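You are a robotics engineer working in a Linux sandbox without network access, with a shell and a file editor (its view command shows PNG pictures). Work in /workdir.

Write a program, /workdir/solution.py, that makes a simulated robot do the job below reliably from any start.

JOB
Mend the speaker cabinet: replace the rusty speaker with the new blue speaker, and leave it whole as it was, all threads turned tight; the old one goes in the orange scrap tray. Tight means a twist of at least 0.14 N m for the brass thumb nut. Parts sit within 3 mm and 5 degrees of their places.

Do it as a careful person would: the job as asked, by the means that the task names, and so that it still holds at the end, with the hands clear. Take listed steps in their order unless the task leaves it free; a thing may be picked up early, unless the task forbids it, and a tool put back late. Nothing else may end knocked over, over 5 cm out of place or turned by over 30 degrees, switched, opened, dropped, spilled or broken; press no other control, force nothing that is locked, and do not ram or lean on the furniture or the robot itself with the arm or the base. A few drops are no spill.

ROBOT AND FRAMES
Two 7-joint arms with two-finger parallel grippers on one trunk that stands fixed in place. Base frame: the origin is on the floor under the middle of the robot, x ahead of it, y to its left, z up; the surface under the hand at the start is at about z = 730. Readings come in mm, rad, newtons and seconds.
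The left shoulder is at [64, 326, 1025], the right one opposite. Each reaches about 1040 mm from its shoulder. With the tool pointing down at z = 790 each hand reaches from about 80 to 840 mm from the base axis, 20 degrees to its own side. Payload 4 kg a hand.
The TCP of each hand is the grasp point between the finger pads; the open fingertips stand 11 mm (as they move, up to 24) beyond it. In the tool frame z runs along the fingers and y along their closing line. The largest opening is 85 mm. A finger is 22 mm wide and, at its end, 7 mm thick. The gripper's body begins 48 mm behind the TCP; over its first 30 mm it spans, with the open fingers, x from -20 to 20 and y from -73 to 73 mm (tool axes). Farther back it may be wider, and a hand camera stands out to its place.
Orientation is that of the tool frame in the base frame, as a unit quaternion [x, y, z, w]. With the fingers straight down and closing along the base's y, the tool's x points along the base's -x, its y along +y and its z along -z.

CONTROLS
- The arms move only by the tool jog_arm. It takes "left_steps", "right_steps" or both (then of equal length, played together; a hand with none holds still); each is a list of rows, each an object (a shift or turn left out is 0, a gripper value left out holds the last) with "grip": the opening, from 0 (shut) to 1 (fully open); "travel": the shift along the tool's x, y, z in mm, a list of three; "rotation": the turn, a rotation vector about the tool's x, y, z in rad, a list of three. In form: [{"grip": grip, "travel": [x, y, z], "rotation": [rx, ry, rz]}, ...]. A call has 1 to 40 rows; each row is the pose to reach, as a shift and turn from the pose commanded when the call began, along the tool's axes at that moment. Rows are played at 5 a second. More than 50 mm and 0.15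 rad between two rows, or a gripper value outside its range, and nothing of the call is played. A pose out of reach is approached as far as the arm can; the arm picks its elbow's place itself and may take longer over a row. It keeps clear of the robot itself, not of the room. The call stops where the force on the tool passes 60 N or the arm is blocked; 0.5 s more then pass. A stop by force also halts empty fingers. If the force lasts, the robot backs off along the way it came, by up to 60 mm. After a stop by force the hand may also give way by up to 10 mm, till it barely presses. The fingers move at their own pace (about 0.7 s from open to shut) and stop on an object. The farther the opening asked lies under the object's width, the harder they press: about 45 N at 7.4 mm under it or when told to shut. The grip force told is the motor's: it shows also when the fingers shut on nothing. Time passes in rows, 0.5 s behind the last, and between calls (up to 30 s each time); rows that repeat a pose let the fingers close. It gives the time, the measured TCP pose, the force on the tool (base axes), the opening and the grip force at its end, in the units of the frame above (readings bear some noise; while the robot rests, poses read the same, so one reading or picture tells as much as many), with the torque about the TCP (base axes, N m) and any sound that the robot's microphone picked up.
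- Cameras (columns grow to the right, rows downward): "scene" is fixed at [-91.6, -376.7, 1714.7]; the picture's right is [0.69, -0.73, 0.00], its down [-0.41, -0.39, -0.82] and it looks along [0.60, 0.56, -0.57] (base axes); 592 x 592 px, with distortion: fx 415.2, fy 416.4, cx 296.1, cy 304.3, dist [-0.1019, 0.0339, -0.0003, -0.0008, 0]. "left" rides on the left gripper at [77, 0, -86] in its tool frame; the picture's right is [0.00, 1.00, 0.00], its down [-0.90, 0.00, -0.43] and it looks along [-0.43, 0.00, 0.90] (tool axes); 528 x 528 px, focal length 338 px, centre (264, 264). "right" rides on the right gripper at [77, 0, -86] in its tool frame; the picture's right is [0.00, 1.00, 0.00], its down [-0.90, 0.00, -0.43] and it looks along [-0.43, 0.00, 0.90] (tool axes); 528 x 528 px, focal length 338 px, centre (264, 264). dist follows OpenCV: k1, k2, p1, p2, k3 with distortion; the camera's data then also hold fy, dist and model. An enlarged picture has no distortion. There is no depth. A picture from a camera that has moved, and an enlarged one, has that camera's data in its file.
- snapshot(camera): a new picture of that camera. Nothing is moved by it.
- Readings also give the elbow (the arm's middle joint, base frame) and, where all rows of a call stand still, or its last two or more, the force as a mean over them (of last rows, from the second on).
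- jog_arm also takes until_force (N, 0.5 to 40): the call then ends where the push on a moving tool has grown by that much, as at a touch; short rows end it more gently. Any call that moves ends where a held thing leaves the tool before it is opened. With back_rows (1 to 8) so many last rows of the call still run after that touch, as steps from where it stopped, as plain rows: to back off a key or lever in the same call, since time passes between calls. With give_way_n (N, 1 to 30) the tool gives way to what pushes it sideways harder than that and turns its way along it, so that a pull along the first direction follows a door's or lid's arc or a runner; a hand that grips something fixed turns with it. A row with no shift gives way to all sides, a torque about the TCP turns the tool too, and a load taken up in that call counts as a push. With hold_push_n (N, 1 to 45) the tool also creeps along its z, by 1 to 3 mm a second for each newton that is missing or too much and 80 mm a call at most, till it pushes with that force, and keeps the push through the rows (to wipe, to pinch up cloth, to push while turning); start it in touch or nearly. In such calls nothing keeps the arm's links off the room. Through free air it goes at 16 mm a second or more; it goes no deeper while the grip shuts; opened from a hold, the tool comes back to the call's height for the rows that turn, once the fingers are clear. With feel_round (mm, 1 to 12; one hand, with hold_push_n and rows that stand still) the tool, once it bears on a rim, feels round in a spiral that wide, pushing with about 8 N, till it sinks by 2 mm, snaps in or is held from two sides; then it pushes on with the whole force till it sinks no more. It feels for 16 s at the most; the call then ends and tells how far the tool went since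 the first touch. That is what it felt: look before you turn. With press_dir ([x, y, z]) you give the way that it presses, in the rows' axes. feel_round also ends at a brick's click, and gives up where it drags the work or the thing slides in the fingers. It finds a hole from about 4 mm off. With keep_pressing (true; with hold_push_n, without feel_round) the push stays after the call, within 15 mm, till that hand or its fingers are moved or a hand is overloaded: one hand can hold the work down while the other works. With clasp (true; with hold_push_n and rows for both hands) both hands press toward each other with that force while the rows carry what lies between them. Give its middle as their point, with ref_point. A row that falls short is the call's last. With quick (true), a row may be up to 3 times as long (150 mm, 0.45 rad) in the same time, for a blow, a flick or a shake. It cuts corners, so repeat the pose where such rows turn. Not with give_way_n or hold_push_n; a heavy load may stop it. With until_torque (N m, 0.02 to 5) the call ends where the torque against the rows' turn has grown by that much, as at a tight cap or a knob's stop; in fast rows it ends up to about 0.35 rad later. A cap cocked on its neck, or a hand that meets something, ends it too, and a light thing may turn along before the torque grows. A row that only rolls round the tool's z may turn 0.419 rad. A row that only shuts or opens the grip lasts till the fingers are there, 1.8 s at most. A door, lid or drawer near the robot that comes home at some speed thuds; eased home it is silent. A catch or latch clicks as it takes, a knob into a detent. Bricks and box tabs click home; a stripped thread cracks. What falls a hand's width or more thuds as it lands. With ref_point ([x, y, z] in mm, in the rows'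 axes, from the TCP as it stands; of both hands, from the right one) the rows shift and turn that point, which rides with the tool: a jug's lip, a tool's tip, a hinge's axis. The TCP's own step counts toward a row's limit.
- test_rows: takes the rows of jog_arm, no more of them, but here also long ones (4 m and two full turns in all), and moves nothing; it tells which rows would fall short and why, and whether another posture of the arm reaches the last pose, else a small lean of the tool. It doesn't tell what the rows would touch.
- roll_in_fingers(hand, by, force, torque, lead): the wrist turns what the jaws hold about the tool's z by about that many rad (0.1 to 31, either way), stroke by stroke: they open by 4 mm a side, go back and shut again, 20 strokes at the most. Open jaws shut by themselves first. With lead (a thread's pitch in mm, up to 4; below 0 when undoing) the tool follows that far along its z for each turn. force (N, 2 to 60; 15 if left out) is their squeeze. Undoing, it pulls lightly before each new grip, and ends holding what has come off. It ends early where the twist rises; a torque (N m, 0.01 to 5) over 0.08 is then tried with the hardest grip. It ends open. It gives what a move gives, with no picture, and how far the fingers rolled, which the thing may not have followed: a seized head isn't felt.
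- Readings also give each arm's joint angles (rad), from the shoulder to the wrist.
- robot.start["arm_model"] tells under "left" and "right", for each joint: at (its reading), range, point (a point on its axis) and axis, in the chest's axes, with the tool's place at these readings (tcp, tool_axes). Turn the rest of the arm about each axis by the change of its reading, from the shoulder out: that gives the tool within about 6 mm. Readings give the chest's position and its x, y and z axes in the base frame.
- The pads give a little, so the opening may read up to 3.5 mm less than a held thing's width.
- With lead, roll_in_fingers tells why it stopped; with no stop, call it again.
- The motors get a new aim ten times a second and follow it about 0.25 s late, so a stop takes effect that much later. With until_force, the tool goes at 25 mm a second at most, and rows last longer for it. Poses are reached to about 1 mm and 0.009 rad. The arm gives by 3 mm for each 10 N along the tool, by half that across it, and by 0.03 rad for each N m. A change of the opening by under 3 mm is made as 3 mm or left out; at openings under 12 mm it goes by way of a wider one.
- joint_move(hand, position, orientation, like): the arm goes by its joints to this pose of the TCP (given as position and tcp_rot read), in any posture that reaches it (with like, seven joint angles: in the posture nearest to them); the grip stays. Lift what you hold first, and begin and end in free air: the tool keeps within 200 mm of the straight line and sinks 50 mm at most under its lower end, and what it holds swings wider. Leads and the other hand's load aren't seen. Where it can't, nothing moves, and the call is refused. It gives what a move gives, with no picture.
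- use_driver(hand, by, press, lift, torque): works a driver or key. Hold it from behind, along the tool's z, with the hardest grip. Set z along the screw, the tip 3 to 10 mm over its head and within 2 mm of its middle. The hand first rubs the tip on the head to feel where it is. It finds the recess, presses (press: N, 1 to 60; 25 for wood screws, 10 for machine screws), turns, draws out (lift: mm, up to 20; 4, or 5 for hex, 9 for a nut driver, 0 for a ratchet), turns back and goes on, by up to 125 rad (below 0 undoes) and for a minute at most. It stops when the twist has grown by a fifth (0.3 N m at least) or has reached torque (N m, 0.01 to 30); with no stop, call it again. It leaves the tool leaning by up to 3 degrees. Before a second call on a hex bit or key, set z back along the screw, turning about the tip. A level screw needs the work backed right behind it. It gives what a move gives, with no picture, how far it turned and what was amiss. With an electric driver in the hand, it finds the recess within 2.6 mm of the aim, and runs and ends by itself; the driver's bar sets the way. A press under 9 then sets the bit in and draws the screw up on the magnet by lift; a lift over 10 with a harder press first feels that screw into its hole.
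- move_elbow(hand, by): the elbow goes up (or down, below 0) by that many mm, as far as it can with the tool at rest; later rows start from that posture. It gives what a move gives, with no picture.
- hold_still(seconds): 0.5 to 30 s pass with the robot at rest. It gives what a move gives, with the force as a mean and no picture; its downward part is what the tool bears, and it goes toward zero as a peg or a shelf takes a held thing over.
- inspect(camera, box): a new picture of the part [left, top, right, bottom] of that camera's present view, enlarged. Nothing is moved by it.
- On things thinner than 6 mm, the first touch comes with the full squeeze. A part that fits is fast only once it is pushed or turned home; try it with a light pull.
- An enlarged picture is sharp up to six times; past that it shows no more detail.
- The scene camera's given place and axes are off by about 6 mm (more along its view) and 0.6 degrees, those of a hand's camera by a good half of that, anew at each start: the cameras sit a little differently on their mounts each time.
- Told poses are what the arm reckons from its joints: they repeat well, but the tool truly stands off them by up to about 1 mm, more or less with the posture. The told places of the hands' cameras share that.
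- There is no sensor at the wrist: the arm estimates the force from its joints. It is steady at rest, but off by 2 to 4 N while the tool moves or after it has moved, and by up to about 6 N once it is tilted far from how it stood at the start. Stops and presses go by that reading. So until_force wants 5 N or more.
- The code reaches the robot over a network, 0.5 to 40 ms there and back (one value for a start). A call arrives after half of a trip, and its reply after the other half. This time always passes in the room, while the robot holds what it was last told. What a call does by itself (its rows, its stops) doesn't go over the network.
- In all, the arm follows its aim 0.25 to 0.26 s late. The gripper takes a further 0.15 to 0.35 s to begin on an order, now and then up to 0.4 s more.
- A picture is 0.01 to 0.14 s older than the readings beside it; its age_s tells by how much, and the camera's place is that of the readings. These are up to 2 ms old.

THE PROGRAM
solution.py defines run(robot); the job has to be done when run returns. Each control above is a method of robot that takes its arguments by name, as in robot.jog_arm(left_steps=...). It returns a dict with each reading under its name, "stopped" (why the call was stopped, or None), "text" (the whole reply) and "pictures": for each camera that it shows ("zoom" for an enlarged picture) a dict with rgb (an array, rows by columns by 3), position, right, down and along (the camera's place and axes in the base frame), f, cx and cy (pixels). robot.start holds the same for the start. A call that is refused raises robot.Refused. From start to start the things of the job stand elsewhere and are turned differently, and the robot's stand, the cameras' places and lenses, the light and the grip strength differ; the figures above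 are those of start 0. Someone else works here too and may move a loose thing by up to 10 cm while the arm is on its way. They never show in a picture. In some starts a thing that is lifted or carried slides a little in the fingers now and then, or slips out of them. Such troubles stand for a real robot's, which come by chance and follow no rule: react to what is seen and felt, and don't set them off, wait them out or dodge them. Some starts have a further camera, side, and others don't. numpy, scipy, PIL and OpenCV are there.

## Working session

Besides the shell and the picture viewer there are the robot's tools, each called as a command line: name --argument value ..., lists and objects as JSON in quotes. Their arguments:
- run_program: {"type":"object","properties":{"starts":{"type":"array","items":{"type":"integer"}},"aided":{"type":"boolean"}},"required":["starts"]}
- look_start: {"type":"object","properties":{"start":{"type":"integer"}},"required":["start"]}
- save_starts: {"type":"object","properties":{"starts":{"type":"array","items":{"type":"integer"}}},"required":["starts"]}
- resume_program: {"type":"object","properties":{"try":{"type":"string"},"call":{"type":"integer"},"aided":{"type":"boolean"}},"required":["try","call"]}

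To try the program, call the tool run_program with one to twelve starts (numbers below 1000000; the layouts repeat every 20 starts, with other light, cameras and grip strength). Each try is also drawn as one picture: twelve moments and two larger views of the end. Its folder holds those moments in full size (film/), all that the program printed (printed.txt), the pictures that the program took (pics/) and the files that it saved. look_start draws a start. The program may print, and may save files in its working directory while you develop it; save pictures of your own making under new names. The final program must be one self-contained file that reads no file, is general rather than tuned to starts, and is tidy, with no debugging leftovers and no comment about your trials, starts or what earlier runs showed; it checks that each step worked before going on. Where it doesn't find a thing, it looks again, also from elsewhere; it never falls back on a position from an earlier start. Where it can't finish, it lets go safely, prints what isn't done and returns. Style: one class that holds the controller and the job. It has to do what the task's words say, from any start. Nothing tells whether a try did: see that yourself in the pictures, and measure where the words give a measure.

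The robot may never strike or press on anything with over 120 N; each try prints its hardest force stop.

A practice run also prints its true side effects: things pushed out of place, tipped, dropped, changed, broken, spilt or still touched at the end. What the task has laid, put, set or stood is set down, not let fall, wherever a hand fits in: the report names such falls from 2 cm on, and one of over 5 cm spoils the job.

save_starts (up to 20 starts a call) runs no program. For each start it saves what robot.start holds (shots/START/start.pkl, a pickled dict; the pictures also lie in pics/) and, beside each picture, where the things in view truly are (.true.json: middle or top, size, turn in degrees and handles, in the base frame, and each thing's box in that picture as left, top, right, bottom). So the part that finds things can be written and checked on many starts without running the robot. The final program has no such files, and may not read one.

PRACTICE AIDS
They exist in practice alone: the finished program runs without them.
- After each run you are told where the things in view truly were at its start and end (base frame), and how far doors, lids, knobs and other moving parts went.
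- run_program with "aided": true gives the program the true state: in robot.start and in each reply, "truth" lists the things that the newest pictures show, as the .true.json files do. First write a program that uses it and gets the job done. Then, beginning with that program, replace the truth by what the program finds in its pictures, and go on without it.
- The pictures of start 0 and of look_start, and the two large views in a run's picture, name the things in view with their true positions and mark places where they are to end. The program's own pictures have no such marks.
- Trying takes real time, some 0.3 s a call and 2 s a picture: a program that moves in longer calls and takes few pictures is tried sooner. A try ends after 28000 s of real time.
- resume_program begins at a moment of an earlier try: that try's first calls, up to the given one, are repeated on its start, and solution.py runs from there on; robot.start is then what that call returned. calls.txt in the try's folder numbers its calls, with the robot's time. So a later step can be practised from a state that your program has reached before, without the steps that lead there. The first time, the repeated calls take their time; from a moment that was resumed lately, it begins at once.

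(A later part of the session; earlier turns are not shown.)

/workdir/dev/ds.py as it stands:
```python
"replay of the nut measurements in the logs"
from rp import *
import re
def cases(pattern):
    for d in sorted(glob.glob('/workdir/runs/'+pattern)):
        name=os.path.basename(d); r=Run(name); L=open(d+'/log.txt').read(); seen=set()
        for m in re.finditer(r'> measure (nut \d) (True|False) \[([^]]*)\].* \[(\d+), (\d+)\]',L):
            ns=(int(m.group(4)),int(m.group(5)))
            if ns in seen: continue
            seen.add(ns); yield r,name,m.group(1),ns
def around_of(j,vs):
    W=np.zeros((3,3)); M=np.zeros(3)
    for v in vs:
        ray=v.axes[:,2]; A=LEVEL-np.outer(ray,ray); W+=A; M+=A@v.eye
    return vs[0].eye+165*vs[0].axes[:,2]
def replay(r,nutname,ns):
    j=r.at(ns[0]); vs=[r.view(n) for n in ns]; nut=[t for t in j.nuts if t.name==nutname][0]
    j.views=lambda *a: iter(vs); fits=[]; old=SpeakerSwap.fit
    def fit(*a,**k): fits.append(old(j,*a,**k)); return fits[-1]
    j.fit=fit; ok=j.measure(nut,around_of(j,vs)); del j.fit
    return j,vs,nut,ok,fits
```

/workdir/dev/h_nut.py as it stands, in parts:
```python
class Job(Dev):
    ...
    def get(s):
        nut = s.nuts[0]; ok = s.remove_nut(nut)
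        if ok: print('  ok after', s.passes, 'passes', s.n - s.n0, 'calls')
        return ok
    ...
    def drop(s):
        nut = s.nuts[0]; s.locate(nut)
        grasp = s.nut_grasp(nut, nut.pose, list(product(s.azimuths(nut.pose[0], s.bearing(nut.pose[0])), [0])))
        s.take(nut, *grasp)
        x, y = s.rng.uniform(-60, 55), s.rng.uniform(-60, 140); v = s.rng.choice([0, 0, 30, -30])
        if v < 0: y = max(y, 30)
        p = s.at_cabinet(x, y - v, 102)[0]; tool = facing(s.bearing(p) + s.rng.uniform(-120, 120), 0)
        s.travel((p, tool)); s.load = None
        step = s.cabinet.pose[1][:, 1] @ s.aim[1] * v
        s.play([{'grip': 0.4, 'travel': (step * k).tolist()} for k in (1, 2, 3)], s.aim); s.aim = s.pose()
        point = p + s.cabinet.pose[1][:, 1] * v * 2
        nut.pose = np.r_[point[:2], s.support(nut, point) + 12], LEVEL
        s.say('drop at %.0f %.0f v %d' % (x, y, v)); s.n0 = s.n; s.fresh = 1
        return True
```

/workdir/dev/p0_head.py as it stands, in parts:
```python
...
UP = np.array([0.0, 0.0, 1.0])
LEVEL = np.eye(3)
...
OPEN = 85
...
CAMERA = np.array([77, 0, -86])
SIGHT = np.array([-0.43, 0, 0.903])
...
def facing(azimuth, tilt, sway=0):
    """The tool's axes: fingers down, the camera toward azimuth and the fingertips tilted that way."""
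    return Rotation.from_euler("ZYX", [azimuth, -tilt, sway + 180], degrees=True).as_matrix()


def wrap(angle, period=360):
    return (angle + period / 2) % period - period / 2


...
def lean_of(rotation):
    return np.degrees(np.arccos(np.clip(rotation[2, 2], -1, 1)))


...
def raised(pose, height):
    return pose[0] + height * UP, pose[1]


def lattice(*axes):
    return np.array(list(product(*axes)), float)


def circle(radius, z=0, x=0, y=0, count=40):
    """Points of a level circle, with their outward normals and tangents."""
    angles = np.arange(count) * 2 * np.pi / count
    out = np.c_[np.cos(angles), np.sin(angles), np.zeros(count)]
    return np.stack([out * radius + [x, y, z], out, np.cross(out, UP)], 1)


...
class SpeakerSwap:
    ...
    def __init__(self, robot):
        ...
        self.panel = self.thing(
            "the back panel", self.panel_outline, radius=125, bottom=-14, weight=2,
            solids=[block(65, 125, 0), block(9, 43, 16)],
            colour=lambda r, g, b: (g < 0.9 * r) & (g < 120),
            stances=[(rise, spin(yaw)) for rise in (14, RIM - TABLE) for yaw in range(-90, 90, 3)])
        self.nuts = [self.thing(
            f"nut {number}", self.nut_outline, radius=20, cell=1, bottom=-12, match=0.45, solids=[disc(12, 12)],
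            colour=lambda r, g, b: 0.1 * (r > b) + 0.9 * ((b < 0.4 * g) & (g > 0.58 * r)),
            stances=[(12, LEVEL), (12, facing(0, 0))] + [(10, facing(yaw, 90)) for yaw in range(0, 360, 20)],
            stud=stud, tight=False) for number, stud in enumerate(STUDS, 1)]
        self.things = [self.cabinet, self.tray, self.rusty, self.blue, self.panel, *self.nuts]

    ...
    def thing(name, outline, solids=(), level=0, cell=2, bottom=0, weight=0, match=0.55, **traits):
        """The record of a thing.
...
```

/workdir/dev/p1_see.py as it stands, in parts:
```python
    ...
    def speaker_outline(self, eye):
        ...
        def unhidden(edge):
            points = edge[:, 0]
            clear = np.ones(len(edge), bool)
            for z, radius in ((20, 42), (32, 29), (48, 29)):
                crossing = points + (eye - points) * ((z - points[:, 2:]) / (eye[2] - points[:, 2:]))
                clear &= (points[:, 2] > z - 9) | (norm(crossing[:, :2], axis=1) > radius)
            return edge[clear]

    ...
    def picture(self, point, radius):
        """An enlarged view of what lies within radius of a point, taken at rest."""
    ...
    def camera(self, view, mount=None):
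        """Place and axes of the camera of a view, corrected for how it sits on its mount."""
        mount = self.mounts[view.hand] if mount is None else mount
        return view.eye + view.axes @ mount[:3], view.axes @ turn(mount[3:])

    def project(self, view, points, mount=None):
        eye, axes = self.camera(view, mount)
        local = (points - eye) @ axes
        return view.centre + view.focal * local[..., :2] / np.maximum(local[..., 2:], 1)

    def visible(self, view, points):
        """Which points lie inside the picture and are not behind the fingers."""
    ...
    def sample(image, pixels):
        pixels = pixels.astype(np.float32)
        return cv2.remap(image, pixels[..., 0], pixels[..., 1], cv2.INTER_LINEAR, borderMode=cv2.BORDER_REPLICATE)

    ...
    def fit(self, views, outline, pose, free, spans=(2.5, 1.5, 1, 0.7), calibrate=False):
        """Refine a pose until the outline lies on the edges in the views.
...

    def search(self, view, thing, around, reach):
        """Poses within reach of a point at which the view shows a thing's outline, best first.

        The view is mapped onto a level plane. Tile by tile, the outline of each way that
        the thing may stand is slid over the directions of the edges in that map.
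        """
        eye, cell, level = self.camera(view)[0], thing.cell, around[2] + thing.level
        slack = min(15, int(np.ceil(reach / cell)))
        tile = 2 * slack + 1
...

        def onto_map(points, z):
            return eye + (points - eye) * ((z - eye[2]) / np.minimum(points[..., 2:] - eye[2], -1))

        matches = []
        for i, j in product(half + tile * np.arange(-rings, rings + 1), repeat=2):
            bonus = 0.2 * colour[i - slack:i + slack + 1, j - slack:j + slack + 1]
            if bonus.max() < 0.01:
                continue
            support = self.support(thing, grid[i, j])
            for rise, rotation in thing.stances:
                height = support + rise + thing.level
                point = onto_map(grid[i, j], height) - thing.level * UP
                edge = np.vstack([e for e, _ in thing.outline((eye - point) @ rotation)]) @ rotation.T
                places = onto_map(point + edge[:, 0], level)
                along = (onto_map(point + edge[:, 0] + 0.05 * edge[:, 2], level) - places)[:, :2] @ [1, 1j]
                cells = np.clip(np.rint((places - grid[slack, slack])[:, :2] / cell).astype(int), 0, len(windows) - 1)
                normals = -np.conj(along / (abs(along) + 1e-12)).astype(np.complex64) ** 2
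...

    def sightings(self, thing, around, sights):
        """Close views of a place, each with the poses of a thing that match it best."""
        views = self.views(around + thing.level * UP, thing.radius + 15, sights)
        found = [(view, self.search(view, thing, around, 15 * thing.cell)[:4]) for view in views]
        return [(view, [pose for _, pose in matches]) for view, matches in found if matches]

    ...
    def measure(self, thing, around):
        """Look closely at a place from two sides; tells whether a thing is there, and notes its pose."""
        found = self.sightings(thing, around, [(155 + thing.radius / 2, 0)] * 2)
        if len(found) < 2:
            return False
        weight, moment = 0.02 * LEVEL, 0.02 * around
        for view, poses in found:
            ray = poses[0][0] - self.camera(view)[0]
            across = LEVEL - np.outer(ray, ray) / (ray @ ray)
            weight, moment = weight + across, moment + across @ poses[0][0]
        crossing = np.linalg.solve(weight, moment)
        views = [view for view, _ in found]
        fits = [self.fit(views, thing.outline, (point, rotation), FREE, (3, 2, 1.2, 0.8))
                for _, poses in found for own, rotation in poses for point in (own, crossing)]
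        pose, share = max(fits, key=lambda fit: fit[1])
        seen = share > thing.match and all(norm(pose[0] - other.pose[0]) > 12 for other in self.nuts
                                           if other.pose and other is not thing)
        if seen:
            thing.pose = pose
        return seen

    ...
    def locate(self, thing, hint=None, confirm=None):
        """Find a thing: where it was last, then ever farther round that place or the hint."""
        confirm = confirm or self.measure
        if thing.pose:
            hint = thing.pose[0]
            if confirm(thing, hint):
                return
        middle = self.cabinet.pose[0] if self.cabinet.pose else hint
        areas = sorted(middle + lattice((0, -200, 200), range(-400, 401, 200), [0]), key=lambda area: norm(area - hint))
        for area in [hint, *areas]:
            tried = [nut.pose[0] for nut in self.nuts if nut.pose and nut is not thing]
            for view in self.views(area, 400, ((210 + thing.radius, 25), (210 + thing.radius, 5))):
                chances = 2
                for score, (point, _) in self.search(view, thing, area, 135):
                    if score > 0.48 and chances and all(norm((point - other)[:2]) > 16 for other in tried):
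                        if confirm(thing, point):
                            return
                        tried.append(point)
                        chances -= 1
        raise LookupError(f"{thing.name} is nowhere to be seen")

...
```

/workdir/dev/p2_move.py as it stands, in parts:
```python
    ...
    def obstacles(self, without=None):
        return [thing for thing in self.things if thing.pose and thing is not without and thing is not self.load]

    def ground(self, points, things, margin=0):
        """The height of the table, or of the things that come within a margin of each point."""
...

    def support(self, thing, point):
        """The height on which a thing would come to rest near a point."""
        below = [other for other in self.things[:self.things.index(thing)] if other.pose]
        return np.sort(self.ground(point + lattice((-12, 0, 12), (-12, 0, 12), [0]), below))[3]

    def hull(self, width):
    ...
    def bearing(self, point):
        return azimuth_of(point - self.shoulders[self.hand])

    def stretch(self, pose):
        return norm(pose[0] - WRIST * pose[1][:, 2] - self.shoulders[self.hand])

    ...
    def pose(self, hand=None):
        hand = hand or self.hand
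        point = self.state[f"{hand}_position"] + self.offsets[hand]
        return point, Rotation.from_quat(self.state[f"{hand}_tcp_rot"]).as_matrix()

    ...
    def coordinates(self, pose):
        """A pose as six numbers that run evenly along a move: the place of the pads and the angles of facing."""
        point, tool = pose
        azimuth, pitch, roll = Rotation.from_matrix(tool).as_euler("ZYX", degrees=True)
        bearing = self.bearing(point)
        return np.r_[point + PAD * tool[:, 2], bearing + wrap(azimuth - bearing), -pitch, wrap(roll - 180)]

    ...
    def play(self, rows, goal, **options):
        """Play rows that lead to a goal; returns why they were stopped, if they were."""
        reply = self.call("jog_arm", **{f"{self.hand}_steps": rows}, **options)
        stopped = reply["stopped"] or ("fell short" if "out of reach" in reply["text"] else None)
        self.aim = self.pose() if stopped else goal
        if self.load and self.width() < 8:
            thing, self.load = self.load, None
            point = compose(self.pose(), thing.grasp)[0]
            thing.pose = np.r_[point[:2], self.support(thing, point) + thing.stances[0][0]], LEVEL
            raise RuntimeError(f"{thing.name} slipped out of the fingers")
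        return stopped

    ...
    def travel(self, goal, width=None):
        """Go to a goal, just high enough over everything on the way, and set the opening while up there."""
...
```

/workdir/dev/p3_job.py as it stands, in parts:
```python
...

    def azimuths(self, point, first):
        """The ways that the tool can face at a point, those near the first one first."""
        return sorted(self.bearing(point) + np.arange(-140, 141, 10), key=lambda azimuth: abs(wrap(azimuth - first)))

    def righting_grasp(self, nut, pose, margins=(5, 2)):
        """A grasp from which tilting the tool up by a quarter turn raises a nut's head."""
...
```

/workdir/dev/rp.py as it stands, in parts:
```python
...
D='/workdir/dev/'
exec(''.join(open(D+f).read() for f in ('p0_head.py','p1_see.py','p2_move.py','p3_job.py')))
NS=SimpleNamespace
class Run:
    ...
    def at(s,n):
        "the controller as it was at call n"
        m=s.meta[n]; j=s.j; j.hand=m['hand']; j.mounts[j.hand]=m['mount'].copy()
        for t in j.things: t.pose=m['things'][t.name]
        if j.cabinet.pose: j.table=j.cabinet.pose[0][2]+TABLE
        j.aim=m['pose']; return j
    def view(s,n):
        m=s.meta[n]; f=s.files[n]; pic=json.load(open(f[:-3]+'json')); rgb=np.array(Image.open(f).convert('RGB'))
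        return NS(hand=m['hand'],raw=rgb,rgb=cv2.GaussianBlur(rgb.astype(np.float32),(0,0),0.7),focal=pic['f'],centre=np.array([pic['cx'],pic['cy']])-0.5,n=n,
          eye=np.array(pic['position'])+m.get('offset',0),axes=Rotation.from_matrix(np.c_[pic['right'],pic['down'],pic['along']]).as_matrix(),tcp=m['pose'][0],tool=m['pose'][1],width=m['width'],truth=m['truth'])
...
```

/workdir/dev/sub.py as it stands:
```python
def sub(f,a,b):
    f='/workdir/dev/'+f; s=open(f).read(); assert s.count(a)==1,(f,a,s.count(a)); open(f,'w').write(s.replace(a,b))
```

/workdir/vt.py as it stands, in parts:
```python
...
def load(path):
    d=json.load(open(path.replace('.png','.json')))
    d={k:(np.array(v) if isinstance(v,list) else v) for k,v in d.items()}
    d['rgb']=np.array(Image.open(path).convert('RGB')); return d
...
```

View /tmp/a.jpg

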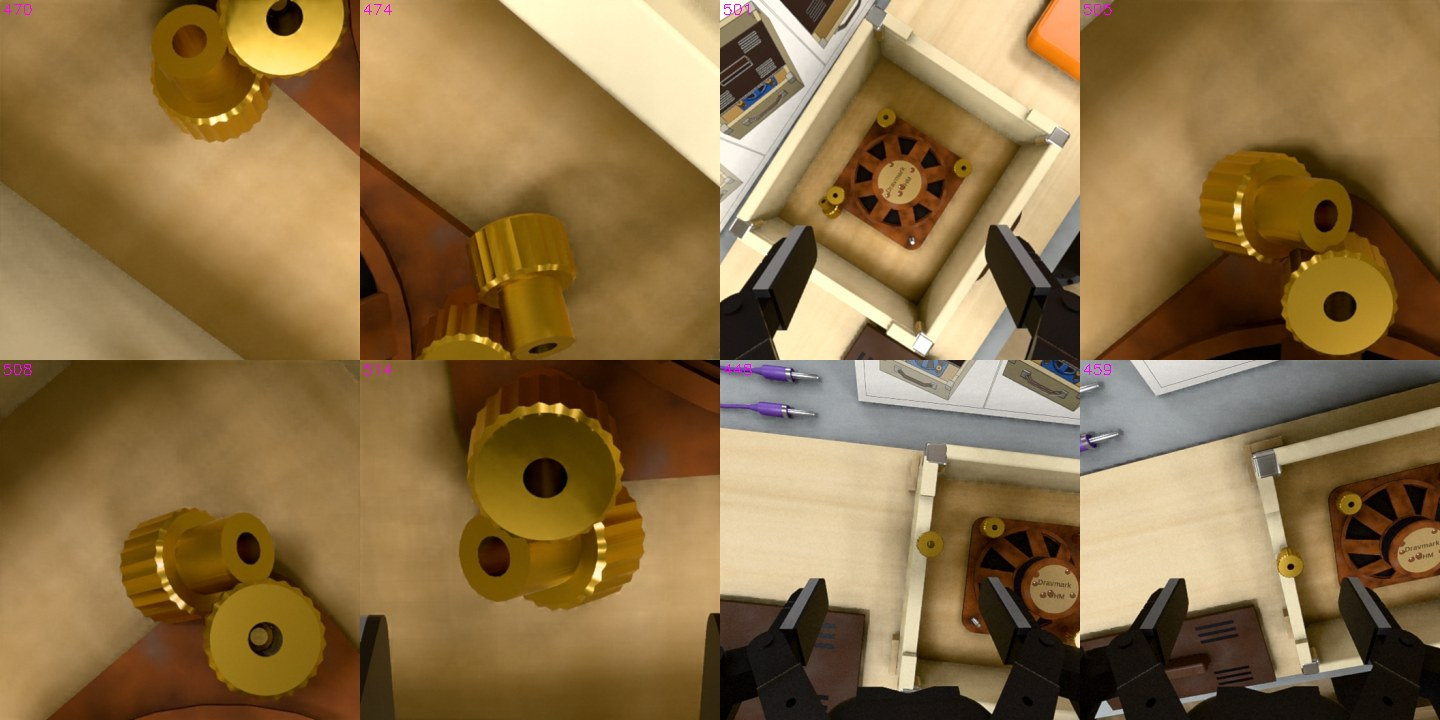

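```bash
cd /workdir/dev; python3 - <<'E'
from sub import sub
sub('p0_head.py','''            stances=[(12, LEVEL), (12, facing(0, 0))] + [(10, facing(yaw, 90)) for yaw in range(0, 360, 20)],
''','''            stances=[(12, LEVEL), (12, facing(0, 0))]
            + [(10, facing(yaw, tilt)) for tilt in (45, 90, 135) for yaw in range(0, 360, 20)],
''')
sub('p2_move.py','''    def support(self, thing, point):
        """The height on which a thing would come to rest near a point."""
        below = [other for other in self.things[:self.things.index(thing)] if other.pose]
        return np.sort(self.ground(point + lattice((-12, 0, 12), (-12, 0, 12), [0]), below))[3]
''','''    def support(self, thing, eye, point):
        """The height on which a thing rests that is seen from eye in line with a point."""
        below = [other for other in self.things[:min(self.things.index(thing), 5)] if other.pose]
        heights = self.table + np.arange(120, -3, -3)
        line = along_sight(eye, point, heights[:, None] + thing.stances[0][0] + thing.level)
        patch = thing.radius / 8 * lattice((-1, 0, 1), (-1, 0, 1), [0])
        grounds = np.sort(self.ground(line[:, None] + patch, below))[:, 3]
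        return grounds[max(np.argmax(grounds >= heights) - 1, 0)]
''')
sub('p2_move.py','''            thing.pose = np.r_[point[:2], self.support(thing, point) + thing.stances[0][0]], LEVEL
''','''            thing.pose = np.r_[point[:2], self.support(thing, point + 200 * UP, point) + thing.stances[0][0]], LEVEL
''')
sub('p0_head.py','''def lattice(*axes):''','''def along_sight(eye, points, z):
    """Where the lines from an eye down through some points reach a height."""
    return eye + (points - eye) * ((z - eye[2]) / np.minimum(points[..., 2:] - eye[2], -1))


def lattice(*axes):''')
s=open('p1_see.py').read()
s=s.replace('''
        def onto_map(points, z):
            return eye + (points - eye) * ((z - eye[2]) / np.minimum(points[..., 2:] - eye[2], -1))

        matches = []''','''        onto_map, matches = partial(along_sight, eye), []''')
s=s.replace("self.support(thing, grid[i, j])","self.support(thing, eye, grid[i, j])")
open('p1_see.py','w').write(s)
sub('p0_head.py','''                crossing = points + (eye - points) * ((z - points[:, 2:]) / (eye[2] - points[:, 2:]))
''','''                crossing = along_sight(eye, points, z)
''')
sub('h_nut.py','s.support(nut, point)','s.support(nut, point + 200 * UP, point)')
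E
cat > t14.py <<'E'
from rp import *
import re
from multiprocessing import Pool
def one(name):
    r=Run(name); L=open(r.dir+'log.txt').read(); out=[]
    for m in re.finditer(r'search nut 1 (\d+) [\d.]+s( [\d.]+ \[[^]]*\] l\d+){2,}',L):
        n=int(m.group(1)); j=r.at(n); v=r.view(n); nut=j.nuts[0]; eye=j.camera(v)[0]
        T=[np.array(t['centre']) for t in v.truth if 'nut' in t['name']]
        others=[x.pose[0] for x in j.nuts[1:]]
        T=[t for t in T if all(norm(t-o)>6 for o in others)]
        if not T: continue
        area=eye+230*v.axes[:,2]; t0=time.time()
        tried=list(others); res=[]
        for sc,(p,R) in j.search(v,nut,area,135):
            if len(res)>=10: break
            if any(norm((p-o)[:2])<14 for o in tried): continue
            tried.append(p)
            p=along_sight(eye,p,j.support(nut,eye,p)+11)
            (p2,R2),q=j.fit([v],nut.outline,(p,R),(0,1,3,4,5),(3,2,1.5))
            res.append((sc,q,norm(p2-T[0]),p2))
        out.append((name,n,T[0],time.time()-t0,res))
    return out
if __name__=='__main__':
    names=[os.path.basename(d) for d in sorted(glob.glob('/workdir/runs/016*'))]
    with Pool(8) as P: R=sum(P.map(one,names),[])
    pickle.dump(R,open('/tmp/t14.pkl','wb'))
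    for name,n,T,dt,res in R:
        tr=[(k,round(s,2),round(q,2),round(d)) for k,(s,q,d,p) in enumerate(res) if d<12]; fa=[(s,q) for s,q,d,p in res if d>=12]
        print(name[-3:],n,T,'%.1fs'%dt,'true',*['#%d s%.2f q%.2f d%d'%t for t in tr[:1]],'| false s%.2f q%.2f sum%.2f'%(max(f[0] for f in fa),max(f[1] for f in fa),max(f[0]+f[1] for f in fa)) if fa else '')
E
nproc; time OMP_NUM_THREADS=1 python3 t14.py
```

```text
2
200 146 [766. 200. 768.] 9.4s true #0 s0.69 q0.76 d3 | false s0.53 q0.63 sum1.09
200 227 [606. 188. 767.] 10.0s true #0 s0.65 q0.73 d4 | false s0.50 q0.63 sum1.07
200 230 [606. 188. 767.] 10.1s true #1 s0.52 q0.85 d5 | false s0.67 q0.57 sum1.21
200 240 [606. 188. 767.] 10.5s true #1 s0.55 q0.51 d5 | false s0.56 q0.71 sum1.15
200 251 [606. 188. 767.] 9.2s true #0 s0.65 q0.60 d5 | false s0.60 q0.47 sum1.00
200 254 [606. 188. 767.] 8.9s true | false s0.47 q0.45 sum0.92
200 257 [606. 188. 767.] 8.5s true #0 s0.49 q0.60 d5 | false s0.44 q0.48 sum0.92
200 260 [606. 188. 767.] 6.8s true | false s0.49 q0.44 sum0.86
200 263 [606. 188. 767.] 7.3s true | false s0.50 q0.58 sum1.00
200 274 [606. 188. 767.] 7.0s true | false s0.58 q0.54 sum1.05
200 289 [606. 188. 767.] 5.1s true | false s0.54 q0.53 sum0.93
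200 292 [606. 188. 767.] 6.8s true | false s0.48 q0.58 sum0.98
200 295 [606. 188. 767.] 6.7s true | false s0.55 q0.48 sum0.94
200 298 [606. 188. 767.] 6.3s true | false s0.43 q0.59 sum0.98
200 301 [606. 188. 767.] 7.4s true | false s0.45 q0.53 sum0.95
200 304 [606. 188. 767.] 5.8s true | false s0.62 q0.57 sum1.11
200 307 [606. 188. 767.] 5.2s true | false s0.71 q0.56 sum1.25
200 310 [606. 188. 767.] 6.4s true | false s0.55 q0.71 sum1.07
200 313 [606. 188. 767.] 5.9s true | false s0.51 q0.63 sum1.10
200 316 [606. 188. 767.] 6.0s true | false s0.71 q0.69 sum1.36
200 319 [606. 188. 767.] 6.0s true | false s0.69 q0.53 sum1.21
200 322 [606. 188. 767.] 5.4s true | false s0.35 q0.56 sum0.91
200 325 [606. 188. 767.] 6.1s true | false s0.34 q0.61 sum0.93
200 328 [606. 188. 767.] 7.2s true | false s0.54 q0.53 sum1.04
200 343 [606. 188. 767.] 6.5s true | false s0.53 q0.59 sum0.99
200 346 [606. 188. 767.] 6.3s true | false s0.45 q0.63 sum1.02
200 349 [606. 188. 767.] 5.6s true | false s0.44 q0.47 sum0.90
200 352 [606. 188. 767.] 6.4s true | false s0.47 q0.40 sum0.76
200 355 [606. 188. 767.] 6.0s true | false s0.44 q0.50 sum0.88
200 358 [606. 188. 767.] 4.7s true | false s0.34 q0.47 sum0.81
200 361 [606. 188. 767.] 2.9s true | false s0.39 q0.46 sum0.83
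200 364 [606. 188. 767.] 2.0s true | false s0.40 q0.58 sum0.98
200 367 [606. 188. 767.] 2.1s true | false s0.56 q0.48 sum1.04
201 148 [613. 176. 767.] 10.9s true #0 s0.58 q0.60 d3 | false s0.55 q0.35 sum0.83
201 258 [668. 303. 751.] 11.2s true #0 s0.74 q0.63 d3 | false s0.49 q0.54 sum0.96
201 291 [671. 160. 815.] 9.6s true #4 s0.48 q0.56 d5 | false s0.59 q0.49 sum1.02
201 309 [671. 160. 815.] 10.1s true #0 s0.70 q0.53 d3 | false s0.59 q0.50 sum1.01
201 319 [671. 160. 815.] 9.9s true | false s0.61 q0.58 sum1.08
201 397 [643.  75. 768.] 8.5s true #0 s0.65 q0.69 d2 | false s0.57 q0.46 sum0.91
201 477 [731. 206. 773.] 7.1s true #0 s0.74 q0.76 d3 | false s0.56 q0.45 sum0.96
201 498 [731. 206. 773.] 6.7s true #0 s0.66 q0.73 d4 | false s0.59 q0.43 sum0.96
201 501 [731. 206. 773.] 6.1s true #0 s0.72 q0.77 d4 | false s0.59 q0.50 sum0.97
201 529 [731. 206. 773.] 7.2s true #0 s0.61 q0.72 d3 | false s0.57 q0.56 sum1.01
201 539 [731. 206. 773.] 7.3s true #1 s0.67 q0.69 d4 | false s0.71 q0.60 sum1.21
201 550 [731. 206. 773.] 6.7s true #0 s0.71 q0.76 d4 | false s0.53 q0.52 sum0.97
201 560 [731. 206. 773.] 6.6s true #0 s0.67 q0.69 d4 | false s0.47 q0.61 sum1.04
201 563 [731. 206. 773.] 6.2s true #0 s0.70 q0.41 d7 | false s0.52 q0.52 sum0.88
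201 573 [731. 206. 773.] 6.8s true | false s0.47 q0.48 sum0.85
201 576 [731. 206. 773.] 6.5s true | false s0.48 q0.70 sum1.12
201 579 [731. 206. 773.] 7.2s true | false s0.51 q0.55 sum0.97
201 582 [731. 206. 773.] 6.4s true | false s0.47 q0.58 sum0.95
201 585 [731. 206. 773.] 4.4s true | false s0.52 q0.54 sum0.96
201 588 [731. 206. 773.] 5.0s true | false s0.42 q0.36 sum0.76
201 591 [731. 206. 773.] 6.9s true | false s0.46 q0.44 sum0.86
201 594 [731. 206. 773.] 5.2s true | false s0.54 q0.50 sum1.04
201 609 [731. 206. 773.] 6.3s true | false s0.54 q0.47 sum0.95
201 612 [731. 206. 773.] 6.9s true | false s0.46 q0.52 sum0.93
201 615 [731. 206. 773.] 6.9s true | false s0.46 q0.50 sum0.87
201 618 [731. 206. 773.] 5.5s true | false s0.59 q0.58 sum1.17
201 621 [731. 206. 773.] 3.8s true | false s0.72 q0.62 sum1.25
201 624 [731. 206. 773.] 3.5s true | false s0.34 q0.40 sum0.68
201 627 [731. 206. 773.] 4.5s true | false s0.49 q0.61 sum1.10
201 630 [731. 206. 773.] 4.3s true | false s0.48 q0.47 sum0.91
201 640 [731. 206. 773.] 3.9s true | false s0.54 q0.40 sum0.82
201 659 [731. 206. 773.] 2.0s true | false s0.32 q0.31 sum0.60
201 662 [731. 206. 773.] 0.8s true | false s0.34 q0.47 sum0.80
201 665 [731. 206. 773.] 2.4s true | false s0.41 q0.48 sum0.89
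201 668 [731. 206. 773.] 1.9s true | false s0.40 q0.47 sum0.87
201 671 [731. 206. 773.] 2.2s true | false s0.51 q0.52 sum1.03
201 680 [731. 206. 773.] 1.7s true | false s0.40 q0.41 sum0.78
201 683 [731. 206. 773.] 2.3s true | false s0.43 q0.40 sum0.79
201 686 [731. 206. 773.] 2.2s true | false s0.44 q0.41 sum0.78
203 193 [690. 228. 767.] 9.1s true #0 s0.62 q0.54 d3 | false s0.56 q0.53 sum1.03
203 274 [639. 296. 751.] 11.4s true #0 s0.63 q0.45 d6 | false s0.57 q0.65 sum1.11
203 355 [706. 237. 767.] 7.8s true #0 s0.71 q0.76 d3 | false s0.46 q0.63 sum1.08
203 417 [594. 176. 770.] 10.7s true #0 s0.80 q0.73 d1 | false s0.52 q0.50 sum0.97
203 524 [707.  75. 768.] 8.8s true #0 s0.68 q0.85 d2 | false s0.47 q0.67 sum1.13
205 146 [764. 244. 767.] 10.9s true #0 s0.76 q0.56 d4 | false s0.54 q0.63 sum1.08
205 248 [658. 148. 767.] 10.8s true #0 s0.89 q0.81 d3 | false s0.60 q0.42 sum0.91
205 313 [614. 257. 767.] 10.8s true #0 s0.61 q0.62 d4 | false s0.59 q0.71 sum1.18
205 324 [614. 257. 767.] 11.0s true #2 s0.56 q0.60 d4 | false s0.62 q0.59 sum1.04
205 334 [614. 257. 767.] 7.6s true #0 s0.58 q0.35 d4 | false s0.57 q0.57 sum1.08
205 347 [614. 257. 767.] 8.6s true #2 s0.59 q0.57 d5 | false s0.60 q0.61 sum1.06
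205 366 [614. 257. 767.] 8.6s true | false s0.44 q0.44 sum0.82
205 369 [614. 257. 767.] 7.4s true #0 s0.55 q0.42 d7 | false s0.40 q0.44 sum0.81
205 372 [614. 257. 767.] 7.3s true | false s0.44 q0.50 sum0.91
205 375 [614. 257. 767.] 7.9s true | false s0.55 q0.50 sum0.95
205 389 [614. 257. 767.] 4.6s true | false s0.56 q0.45 sum0.94
205 410 [614. 257. 767.] 6.5s true | false s0.53 q0.50 sum0.97
205 413 [614. 257. 767.] 5.8s true | false s0.73 q0.61 sum1.29
205 416 [614. 257. 767.] 6.1s true | false s0.52 q0.56 sum0.99
205 427 [614. 257. 767.] 6.9s true | false s0.46 q0.41 sum0.78
205 430 [614. 257. 767.] 7.3s true | false s0.42 q0.49 sum0.84
205 433 [614. 257. 767.] 6.3s true | false s0.45 q0.40 sum0.85
205 436 [614. 257. 767.] 6.2s true | false s0.46 q0.46 sum0.83
205 439 [614. 257. 767.] 4.7s true | false s0.48 q0.68 sum1.14
205 442 [614. 257. 767.] 5.7s true | false s0.66 q0.66 sum1.26
205 445 [614. 257. 767.] 4.5s true | false s0.72 q0.84 sum1.30
205 448 [614. 257. 767.] 4.3s true | false s0.66 q0.63 sum1.30
205 458 [614. 257. 767.] 5.2s true | false s0.34 q0.42 sum0.70
205 461 [614. 257. 767.] 5.0s true | false s0.48 q0.61 sum1.04
205 464 [614. 257. 767.] 6.3s true | false s0.52 q0.49 sum1.01
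205 467 [614. 257. 767.] 4.9s true | false s0.44 q0.53 sum0.95
205 470 [614. 257. 767.] 5.5s true | false s0.43 q0.44 sum0.85
205 473 [614. 257. 767.] 4.9s true | false s0.41 q0.47 sum0.88
205 476 [614. 257. 767.] 5.3s true | false s0.46 q0.43 sum0.89
205 479 [614. 257. 767.] 5.4s true | false s0.51 q0.44 sum0.89
205 482 [614. 257. 767.] 1.7s true | false s0.34 q0.55 sum0.82
205 485 [614. 257. 767.] 0.9s true | false s0.34 q0.46 sum0.76
205 488 [614. 257. 767.] 2.1s true | false s0.39 q0.52 sum0.91
205 491 [614. 257. 767.] 1.9s true | false s0.37 q0.37 sum0.68
207 145 [642. 160. 767.] 10.4s true #0 s0.51 q0.53 d3 | false s0.48 q0.52 sum0.98
207 249 [648. 262. 751.] 9.1s true #0 s0.63 q0.50 d5 | false s0.51 q0.52 sum0.95
207 270 [700. 291. 751.] 11.5s true #0 s0.67 q0.56 d10 | false s0.47 q0.52 sum0.94
207 353 [710. 316. 751.] 9.8s true #0 s0.59 q0.72 d3 | false s0.42 q0.49 sum0.90
207 431 [667.  89. 818.] 9.3s true #0 s0.92 q0.81 d1 | false s0.57 q0.47 sum0.91
207 480 [737. 162. 767.] 7.3s true #0 s0.69 q0.68 d4 | false s0.47 q0.42 sum0.81
207 560 [637.  -6. 767.] 8.0s true #0 s0.89 q0.90 d3 | false s0.55 q0.50 sum0.93
210 148 [602. 224. 767.] 9.6s true #1 s0.54 q0.48 d3 | false s0.62 q0.65 sum1.09
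210 262 [674. 389. 751.] 9.9s true #0 s0.64 q0.80 d3 | false s0.53 q0.39 sum0.82
210 290 [649. 288. 768.] 9.1s true #1 s0.64 q0.48 d3 | false s0.74 q0.55 sum1.29
210 375 [707. 252. 771.] 9.6s true #0 s0.65 q0.55 d1 | false s0.59 q0.48 sum1.01
210 459 [610. 165. 772.] 7.2s true #0 s0.74 q0.79 d3 | false s0.58 q0.56 sum1.04
210 564 [732. 492. 754.] 7.3s true #0 s1.03 q0.92 d1 | false s0.53 q0.47 sum1.00
210 592 [610. 249. 767.] 7.3s true #3 s0.51 q0.66 d3 | false s0.56 q0.40 sum0.89
210 605 [610. 249. 767.] 7.9s true #6 s0.45 q0.61 d4 | false s0.63 q0.57 sum1.17
210 622 [610. 249. 767.] 7.9s true #0 s0.65 q0.48 d5 | false s0.47 q0.56 sum1.00
210 625 [610. 249. 767.] 6.7s true #0 s0.57 q0.59 d9 | false s0.51 q0.54 sum1.01
210 635 [610. 249. 767.] 6.1s true | false s0.44 q0.37 sum0.74
210 638 [610. 249. 767.] 6.8s true #3 s0.39 q0.36 d10 | false s0.45 q0.44 sum0.86
210 641 [610. 249. 767.] 6.2s true | false s0.57 q0.44 sum0.97
210 650 [610. 249. 767.] 6.8s true | false s0.51 q0.44 sum0.91
210 659 [610. 249. 767.] 6.7s true | false s0.53 q0.52 sum0.97
210 676 [610. 249. 767.] 6.2s true | false s0.53 q0.59 sum1.11
210 679 [610. 249. 767.] 6.9s true | false s0.47 q0.48 sum0.87
210 682 [610. 249. 767.] 7.1s true | false s0.54 q0.65 sum1.19
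210 685 [610. 249. 767.] 6.1s true | false s0.70 q0.73 sum1.20
210 688 [610. 249. 767.] 6.4s true | false s0.49 q0.63 sum1.05
210 691 [610. 249. 767.] 6.1s true | false s0.46 q0.57 sum0.99
210 694 [610. 249. 767.] 7.3s true | false s0.51 q0.57 sum0.91
210 697 [610. 249. 767.] 4.6s true | false s0.69 q0.61 sum1.14
210 700 [610. 249. 767.] 4.1s true | false s0.66 q0.56 sum1.12
210 703 [610. 249. 767.] 3.7s true | false s0.52 q0.68 sum1.10
210 706 [610. 249. 767.] 4.2s true | false s0.54 q0.65 sum1.11
210 709 [610. 249. 767.] 3.4s true | false s0.49 q0.54 sum1.00
210 718 [610. 249. 767.] 3.4s true | false s0.54 q0.48 sum1.02
210 727 [610. 249. 767.] 4.7s true | false s0.50 q0.47 sum0.91
210 730 [610. 249. 767.] 5.0s true | false s0.47 q0.45 sum0.85
210 733 [610. 249. 767.] 3.9s true | false s0.37 q0.40 sum0.68
210 736 [610. 249. 767.] 2.9s true | false s0.50 q0.66 sum1.04
210 739 [610. 249. 767.] 1.0s true | false s0.37 q0.65 sum0.89
210 742 [610. 249. 767.] 0.9s true | false s0.36 q0.47 sum0.79
210 745 [610. 249. 767.] 3.8s true | false s0.43 q0.44 sum0.85
210 748 [610. 249. 767.] 3.6s true | false s0.41 q0.39 sum0.77
210 751 [610. 249. 767.] 0.7s true | false s0.29 q0.26 sum0.55
210 754 [610. 249. 767.] 0.8s true | false s0.39 q0.42 sum0.72
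214 147 [692. 111. 767.] 10.9s true #0 s0.57 q0.83 d2 | false s0.50 q0.56 sum0.99
214 232 [694. 119. 767.] 9.3s true #1 s0.55 q0.82 d2 | false s0.55 q0.53 sum0.98
214 308 [650. 226. 751.] 10.5s true #1 s0.63 q0.50 d2 | false s0.68 q0.52 sum1.20
214 391 [721. 127. 770.] 9.7s true #0 s0.83 q0.87 d3 | false s0.51 q0.51 sum0.95
214 448 [707. 155. 823.] 8.8s true #0 s0.95 q0.90 d5 | false s0.45 q0.64 sum1.06
214 459 [707. 155. 823.] 6.8s true | false s0.73 q0.53 sum1.23
214 477 [707. 155. 823.] 8.1s true | false s0.46 q0.56 sum0.88
214 480 [707. 155. 823.] 6.6s true | false s0.43 q0.56 sum0.94
214 483 [707. 155. 823.] 6.5s true | false s0.99 q0.54 sum1.35
214 496 [707. 155. 823.] 5.6s true #0 s0.78 q0.30 d10 | false s0.70 q0.58 sum1.13
214 506 [707. 155. 823.] 3.7s true | false s0.55 q0.56 sum0.97
214 509 [707. 155. 823.] 4.4s true | false s0.51 q0.60 sum1.06
214 512 [707. 155. 823.] 5.9s true | false s0.44 q0.62 sum1.04
214 515 [707. 155. 823.] 5.8s true | false s0.51 q0.61 sum1.08
214 518 [707. 155. 823.] 6.5s true | false s0.55 q0.44 sum0.90
214 528 [707. 155. 823.] 6.4s true | false s0.49 q0.66 sum1.09
214 531 [707. 155. 823.] 7.0s true | false s0.43 q0.48 sum0.84
214 534 [707. 155. 823.] 7.1s true | false s0.47 q0.46 sum0.88
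214 537 [707. 155. 823.] 5.0s true | false s0.39 q0.46 sum0.83
214 540 [707. 155. 823.] 4.6s true | false s0.34 q0.38 sum0.67
214 543 [707. 155. 823.] 1.7s true | false s0.32 q0.29 sum0.60
214 546 [707. 155. 823.] 1.3s true | false s0.39 q0.54 sum0.79
214 549 [707. 155. 823.] 6.8s true | false s0.56 q0.53 sum1.02
214 559 [707. 155. 823.] 6.1s true | false s0.54 q0.49 sum1.03
214 562 [707. 155. 823.] 5.7s true | false s0.54 q0.47 sum0.92
214 572 [707. 155. 823.] 5.2s true | false s0.42 q0.55 sum0.95
214 575 [707. 155. 823.] 4.7s true | false s0.74 q0.67 sum1.24
214 578 [707. 155. 823.] 3.6s true | false s0.72 q0.56 sum1.25
214 581 [707. 155. 823.] 4.6s true | false s0.46 q0.56 sum1.00
214 584 [707. 155. 823.] 5.9s true | false s0.47 q0.45 sum0.87
214 587 [707. 155. 823.] 3.9s true | false s0.53 q0.57 sum0.91
214 596 [707. 155. 823.] 4.0s true | false s0.56 q0.50 sum1.06
214 605 [707. 155. 823.] 4.5s true | false s0.47 q0.48 sum0.93
214 608 [707. 155. 823.] 5.1s true | false s0.48 q0.53 sum0.93
216 144 [691. 175. 767.] 10.8s true #0 s0.63 q0.70 d5 | false s0.54 q0.62 sum1.05
216 268 [637. 186. 767.] 10.1s true #0 s0.76 q0.75 d3 | false s0.50 q0.60 sum1.04
216 329 [686. 109. 818.] 10.3s true #0 s0.89 q0.85 d1 | false s0.50 q0.50 sum0.94
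216 450 [670. 107. 818.] 10.3s true #0 s0.84 q0.73 d1 | false s0.48 q0.52 sum0.97Traceback (most recent call last):
  File "<stdin>", line 36, in <module>
  File "/workdir/dev/sub.py", line 2, in sub
    f='/workdir/dev/'+f; s=open(f).read(); assert s.count(a)==1,(f,a,s.count(a)); open(f,'w').write(s.replace(a,b))
                                                  ^^^^^^^^^^^^^
AssertionError: ('/workdir/dev/p0_head.py', '                crossing = points + (eye - points) * ((z - points[:, 2:]) / (eye[2] - points[:, 2:]))\n', 0)

real	3m45.394s
user	7m18.451s
sys	0m0.899s
```

```bash
cd /workdir/dev; python3 - <<'E'
from sub import sub
sub('p1_see.py','''                crossing = points + (eye - points) * ((z - points[:, 2:]) / (eye[2] - points[:, 2:]))
''','''                crossing = along_sight(eye, points, z)
''')
sub('h_nut.py','s.support(nut, point)','s.support(nut, point + 200 * UP, point)')
E
cat > t15.py <<'E'
from rp import *
R=pickle.load(open('/tmp/t14.pkl','rb')); runs={}; rows=[]
for name,n,T,dt,res in R:
    r=runs.get(name) or runs.setdefault(name,Run(name)); j=r.at(n); v=r.view(n); eye=j.camera(v)[0]
    for s,q,d,p in res:
        ray=(p-eye)/norm(p-eye); off=norm(np.cross(T-eye,ray))
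        if 5<off<25: continue
        rgb=j.sample(v.rgb,j.project(v,p+lattice(np.arange(-5,6.),np.arange(-5,6.),[0]))[None])[0]+4
        bg=np.median(rgb[:,2]/rgb[:,1]); gr=np.median(rgb[:,1]/rgb[:,0]); g=np.median(rgb[:,1])
        ring=j.sample(v.rgb,j.project(v,p+circle(19)[:,0])[None])[0]+4
        rows.append((int(name[-3:]),n,off<=5,s,q,bg,gr,g,np.median(ring[:,2]/ring[:,1])))
A=np.array(rows,float); np.save('/tmp/t15.npy',A)
for k in np.unique(A[:,0]):
    t=A[(A[:,0]==k)&(A[:,2]==1)]; f=A[(A[:,0]==k)&(A[:,2]==0)&(A[:,3]>0.45)]
    P=lambda x,p=(0,50,100): np.percentile(x,p).round(2)
    print(int(k),len(t),'true b/g',P(t[:,5]),'g/r',P(t[:,6]),'g',P(t[:,7]),'ring-c',P(t[:,8]-t[:,5]),'|',len(f),'false b/g',P(f[:,5],(0,5,25,50)),'ring-c',P(f[:,8]-f[:,5],(50,90,100)))
E
python3 t15.py
```

```text
200 6 true b/g [0.22 0.37 0.49] g/r [0.76 0.8  0.84] g [104.29 134.05 161.36] ring-c [-0.02  0.15  0.4 ] | 79 false b/g [0.16 0.22 0.5  0.73] ring-c [0.06 0.34 1.12]
201 12 true b/g [0.08 0.12 0.45] g/r [0.67 0.71 0.81] g [ 76.64  84.36 159.73] ring-c [0.07 0.48 0.53] | 115 false b/g [0.1  0.16 0.38 0.66] ring-c [0.05 0.41 1.13]
203 4 true b/g [0.14 0.39 0.47] g/r [0.72 0.82 0.85] g [ 84.27 136.62 149.31] ring-c [0.14 0.25 0.34] | 19 false b/g [0.18 0.18 0.35 0.63] ring-c [0.04 0.44 0.56]
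205 6 true b/g [0.12 0.26 0.53] g/r [0.74 0.76 0.85] g [ 95.76 120.13 178.22] ring-c [-0.1   0.31  0.43] | 94 false b/g [0.09 0.17 0.36 0.65] ring-c [0.02 0.39 0.95]
207 6 true b/g [0.15 0.28 0.49] g/r [0.74 0.76 0.82] g [103.3  112.4  169.04] ring-c [0.26 0.36 0.5 ] | 22 false b/g [0.16 0.17 0.62 0.76] ring-c [-0.06  0.44  0.5 ]
210 9 true b/g [0.23 0.29 0.65] g/r [0.76 0.78 0.92] g [120.38 151.78 210.24] ring-c [-0.14  0.29  0.51] | 117 false b/g [0.15 0.21 0.38 0.69] ring-c [0.04 0.4  0.89]
214 8 true b/g [0.11 0.33 0.49] g/r [0.65 0.79 0.83] g [ 75.15 121.38 184.77] ring-c [0.07 0.3  0.62] | 94 false b/g [0.14 0.2  0.46 0.82] ring-c [0.01 0.39 0.88]
216 4 true b/g [0.21 0.23 0.53] g/r [0.77 0.78 0.86] g [ 98.14 105.58 137.91] ring-c [0.05 0.28 0.39] | 14 false b/g [0.19 0.19 0.31 0.38] ring-c [0.23 0.33 0.38]
```

```bash
cd /workdir/dev; python3 - <<'E'
from sub import sub
s=open('p1_see.py').read()
a=s.index('    def search('); b=s.index('    def sightings(')
s=s[:a]+'''    def survey(self, view, thing, grid):
        """A view mapped onto a level grid: the directions of its edges, and how much it has of a thing's colour.

        A direction is a complex number of twice its angle, so that it has no sign.
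        """
        eye = self.camera(view)[0]
        blur = max(0.3, 0.45 * thing.cell * view.focal / norm(grid.mean((0, 1)) - eye))
        flat = self.sample(cv2.GaussianBlur(view.rgb, (0, 0), blur), self.project(view, grid))
        seen = self.visible(view, grid)
        dx, dy = (cv2.Sobel(np.sqrt(flat + 8), -1, k, 1 - k, scale=1 / 8) for k in (0, 1))
        edges = ((dx + 1j * dy) ** 2).sum(2) / ((dx * dx + dy * dy).sum(2) + 0.04) * seen
        edges = cv2.GaussianBlur(np.dstack([edges.real, edges.imag]), (0, 0), 0.7) @ np.array([1, 1j])
        colour = np.float32(thing.colour(*np.moveaxis(flat + 4, -1, 0)) * seen)
        colour = cv2.blur(colour, (int(0.7 * thing.radius / thing.cell),) * 2)
        for twin in self.twins(thing):
            colour[norm(grid - along_sight(eye, twin, grid[0, 0, 2]), axis=2) < 12] = -5
        return edges.astype(np.complex64), colour

    def twins(self, thing):
        """The places of the other things that look like this one."""
        return [other.pose[0] for other in self.nuts if thing in self.nuts and other.pose and other is not thing]

    def search(self, view, thing, around, reach):
        """Scores and poses within reach of a point at which the view shows a thing's outline, best first.

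        Tile by tile, the outline of each way that the thing may stand is slid over a map of the view's edges.
        """
        eye, cell, level = self.camera(view)[0], thing.cell, around[2] + thing.level
        slack = min(15, int(np.ceil(reach / cell)))
        tile = 2 * slack + 1
        rings = int(np.ceil((reach / cell - slack) / tile - 1e-6))
        half = rings * tile + slack + int(thing.radius / cell)
        grid = np.stack(np.mgrid[-half:half + 1, -half:half + 1, :1], -1)[:, :, 0] * cell + [*around[:2], level]
        edges, colour = self.survey(view, thing, grid)
        windows, matches = sliding_window_view(edges, (tile, tile)), []

        def standing(spot, height):
            return along_sight(eye, spot, height + thing.level) - thing.level * UP

        for i, j in product(half + tile * np.arange(-rings, rings + 1), repeat=2):
            area = np.s_[i - slack:i + slack + 1, j - slack:j + slack + 1]
            if colour[area].max() < 0.05:
                continue
            support, best = self.support(thing, eye, grid[i, j]), []
            for rise, rotation in thing.stances:
                point = standing(grid[i, j], support + rise)
                edge = np.vstack([edge for edge, _ in thing.outline((eye - point) @ rotation)]) @ rotation.T
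                places, ahead = (along_sight(eye, point + edge[:, 0] + step * edge[:, 2], level) for step in (0, 0.05))
                along = (ahead - places)[:, :2] @ [1, 1j]
                normals = -np.conj(along / (abs(along) + 1e-12)).astype(np.complex64) ** 2
                cells = np.clip(np.rint((places - grid[slack, slack])[:, :2] / cell).astype(int), 0, len(windows) - 1)
                score = np.tensordot(normals, windows[tuple(cells.T)], 1).real / len(edge) + 0.2 * colour[area]
                best.append((score.max(), grid[area].reshape(-1, 3)[score.argmax()], rise, rotation))
            for score, spot, rise, rotation in sorted(best, key=lambda match: -match[0])[:4]:
                matches.append((score, (standing(spot, self.support(thing, eye, spot) + rise), rotation)))
        return sorted(matches, key=lambda match: -match[0])

    # ------------------------------------------------------------- finding

    def views(self, point, radius, sights):
        """Views of a place, one for each (distance, least tilt), from free sides that lie far apart."""
        target, eyes = point.copy(), []
        target[2] = max(point[2], self.ground(point, self.obstacles()))
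        for distance, least in sights:
            present, options = self.coordinates(self.aim)[3], []
            for azimuth, tilt, farther in product(self.azimuths(point, 0, 20), range(least, 50, 10), (0, 30, 60)):
                tool = facing(azimuth, tilt)
                eye = target - (distance + farther) * tool @ SIGHT
                apart = min((norm(eye - other) for other in eyes), default=0)
                cost = 1.5 * tilt + 2 * farther + 0.1 * abs(azimuth - present) - apart
                options.append((cost, eye, (eye - tool @ CAMERA, tool)))
            lines = np.linspace(target, [eye for _, eye, _ in options], 50)[2:25]
            hidden = (lines[..., 2] < self.ground(lines, self.obstacles(), 6)).sum(0)
            for choice in np.argsort([cost for cost, _, _ in options] + 100 * hidden):
                _, eye, pose = options[choice]
                if self.fits(raised(pose, -12), OPEN, 10):
                    eyes.append(eye)
                    self.travel(pose, OPEN)
                    yield self.picture(point, radius)
                    break

'''+s[b:]
open('p1_see.py','w').write(s)
sub('p1_see.py','''self.search(view, thing, around, 15 * thing.cell)[:4])''','''self.search(view, thing, around, 15 * thing.cell))''')
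sub('p1_see.py','''        seen = share > thing.match and all(norm(pose[0] - other.pose[0]) > 12 for other in self.nuts
                                           if other.pose and other is not thing)
''','''        seen = share > thing.match and all(norm(pose[0] - twin) > 12 for twin in self.twins(thing))
''')
sub('p1_see.py','''            tried = [nut.pose[0] for nut in self.nuts if nut.pose and nut is not thing]
            for view in self.views(area, 400, ((210 + thing.radius, 25), (210 + thing.radius, 5))):
''','''            tried, sights = [], [(210 + thing.radius, tilt) for tilt in (25, 5, 15, 5)]
            for view in self.views(area, 400, sights if area is hint else sights[:2]):
''')
sub('p1_see.py','norm((point - other)[:2]) > 16 for other in tried','norm(point - other) > 16 for other in tried')
sub('p3_job.py','''    def azimuths(self, point, first):
        """The ways that the tool can face at a point, those near the first one first."""
        return sorted(self.bearing(point) + np.arange(-140, 141, 10), key=lambda azimuth: abs(wrap(azimuth - first)))

''','')
sub('p2_move.py','''    def stretch(self, pose):''','''    def azimuths(self, point, first, step=10):
        """The ways that the tool can face at a point, those near the first one first."""
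        return sorted(self.bearing(point) + np.arange(-140, 141, step), key=lambda azimuth: abs(wrap(azimuth - first)))

    def stretch(self, pose):''')
sub('p2_move.py','''self.things[:min(self.things.index(thing), 5)] if other.pose]''','''self.things[:self.things.index(thing)] if other.pose and other not in self.nuts]''')
E
cat > t16.py <<'E'
from ds import *
import collections
from multiprocessing import Pool
def one(pat):
    out=[]
    for r,name,nn,ns in cases(pat):
        v=r.view(ns[0]); T=[t for t in v.truth if 'nut' in t['name']]
        j=r.at(ns[0]); ar=around_of(j,[v])
        T=[t for t in T if all(norm(np.array(t['centre'])-x.pose[0])>6 for x in j.nuts[1:]) and norm(np.array(t['centre'])-ar)<35]
        if T and T[0]['tilt']==0 and ns[0]%4: continue
        if not T and ns[0]%3: continue
        j,vs,nut,ok,fits=replay(r,nn,ns); q=max([f[1] for f in fits],default=0)
        if T:
            off=norm(np.cross(np.array(T[0]['centre'])-v.eye,v.axes[:,2]))
            out.append(('T',name[-3:],ns[0],ok,round(q,2),round(norm(nut.pose[0]-T[0]['centre']),1) if ok else None,round(lean_of(nut.pose[1])-T[0]['tilt']) if ok else None,round(off)))
        else: out.append(('F',name[-3:],ns[0],ok,round(q,2)))
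    return out
if __name__=='__main__':
    with Pool(2) as P: R=sum(P.map(one,[os.path.basename(d) for d in sorted(glob.glob('/workdir/runs/016*'))],1),[])
    T=[r for r in R if r[0]=='T']; F=[r for r in R if r[0]=='F']
    print(len(T),'true; q',np.percentile([r[4] for r in T if r[3]],(0,10,50)),len(F),'false; q',np.percentile([r[4] for r in F],(50,90,100)))
    print('missed',*[r[1:3]+(float(r[4]),r[7]) for r in T if not r[3]]); print('bad',*[r[1:] for r in T if r[3] and (r[5]>3 or abs(r[6])>8)]); print('false',[r for r in F if r[3]])
E
time OMP_NUM_THREADS=1 python3 t16.py
```

```text
93 true; q [0.49 0.79 0.91] 21 false; q [0.3 0.4 0.4]
missed ('201', 141, 0.26, 19) ('201', 252, 0.36, 20) ('201', 470, 0.37, 25) ('214', 225, 0.34, 21)
bad ('201', 152, True, np.float64(0.57), np.float64(7.4), 1, 2) ('201', 285, True, np.float64(0.49), np.float64(2.2), 41, 19) ('210', 464, True, np.float64(0.79), np.float64(3.1), 0, 1)
false []
real	0m24.674s
user	0m44.202s
sys	0m0.262s
```

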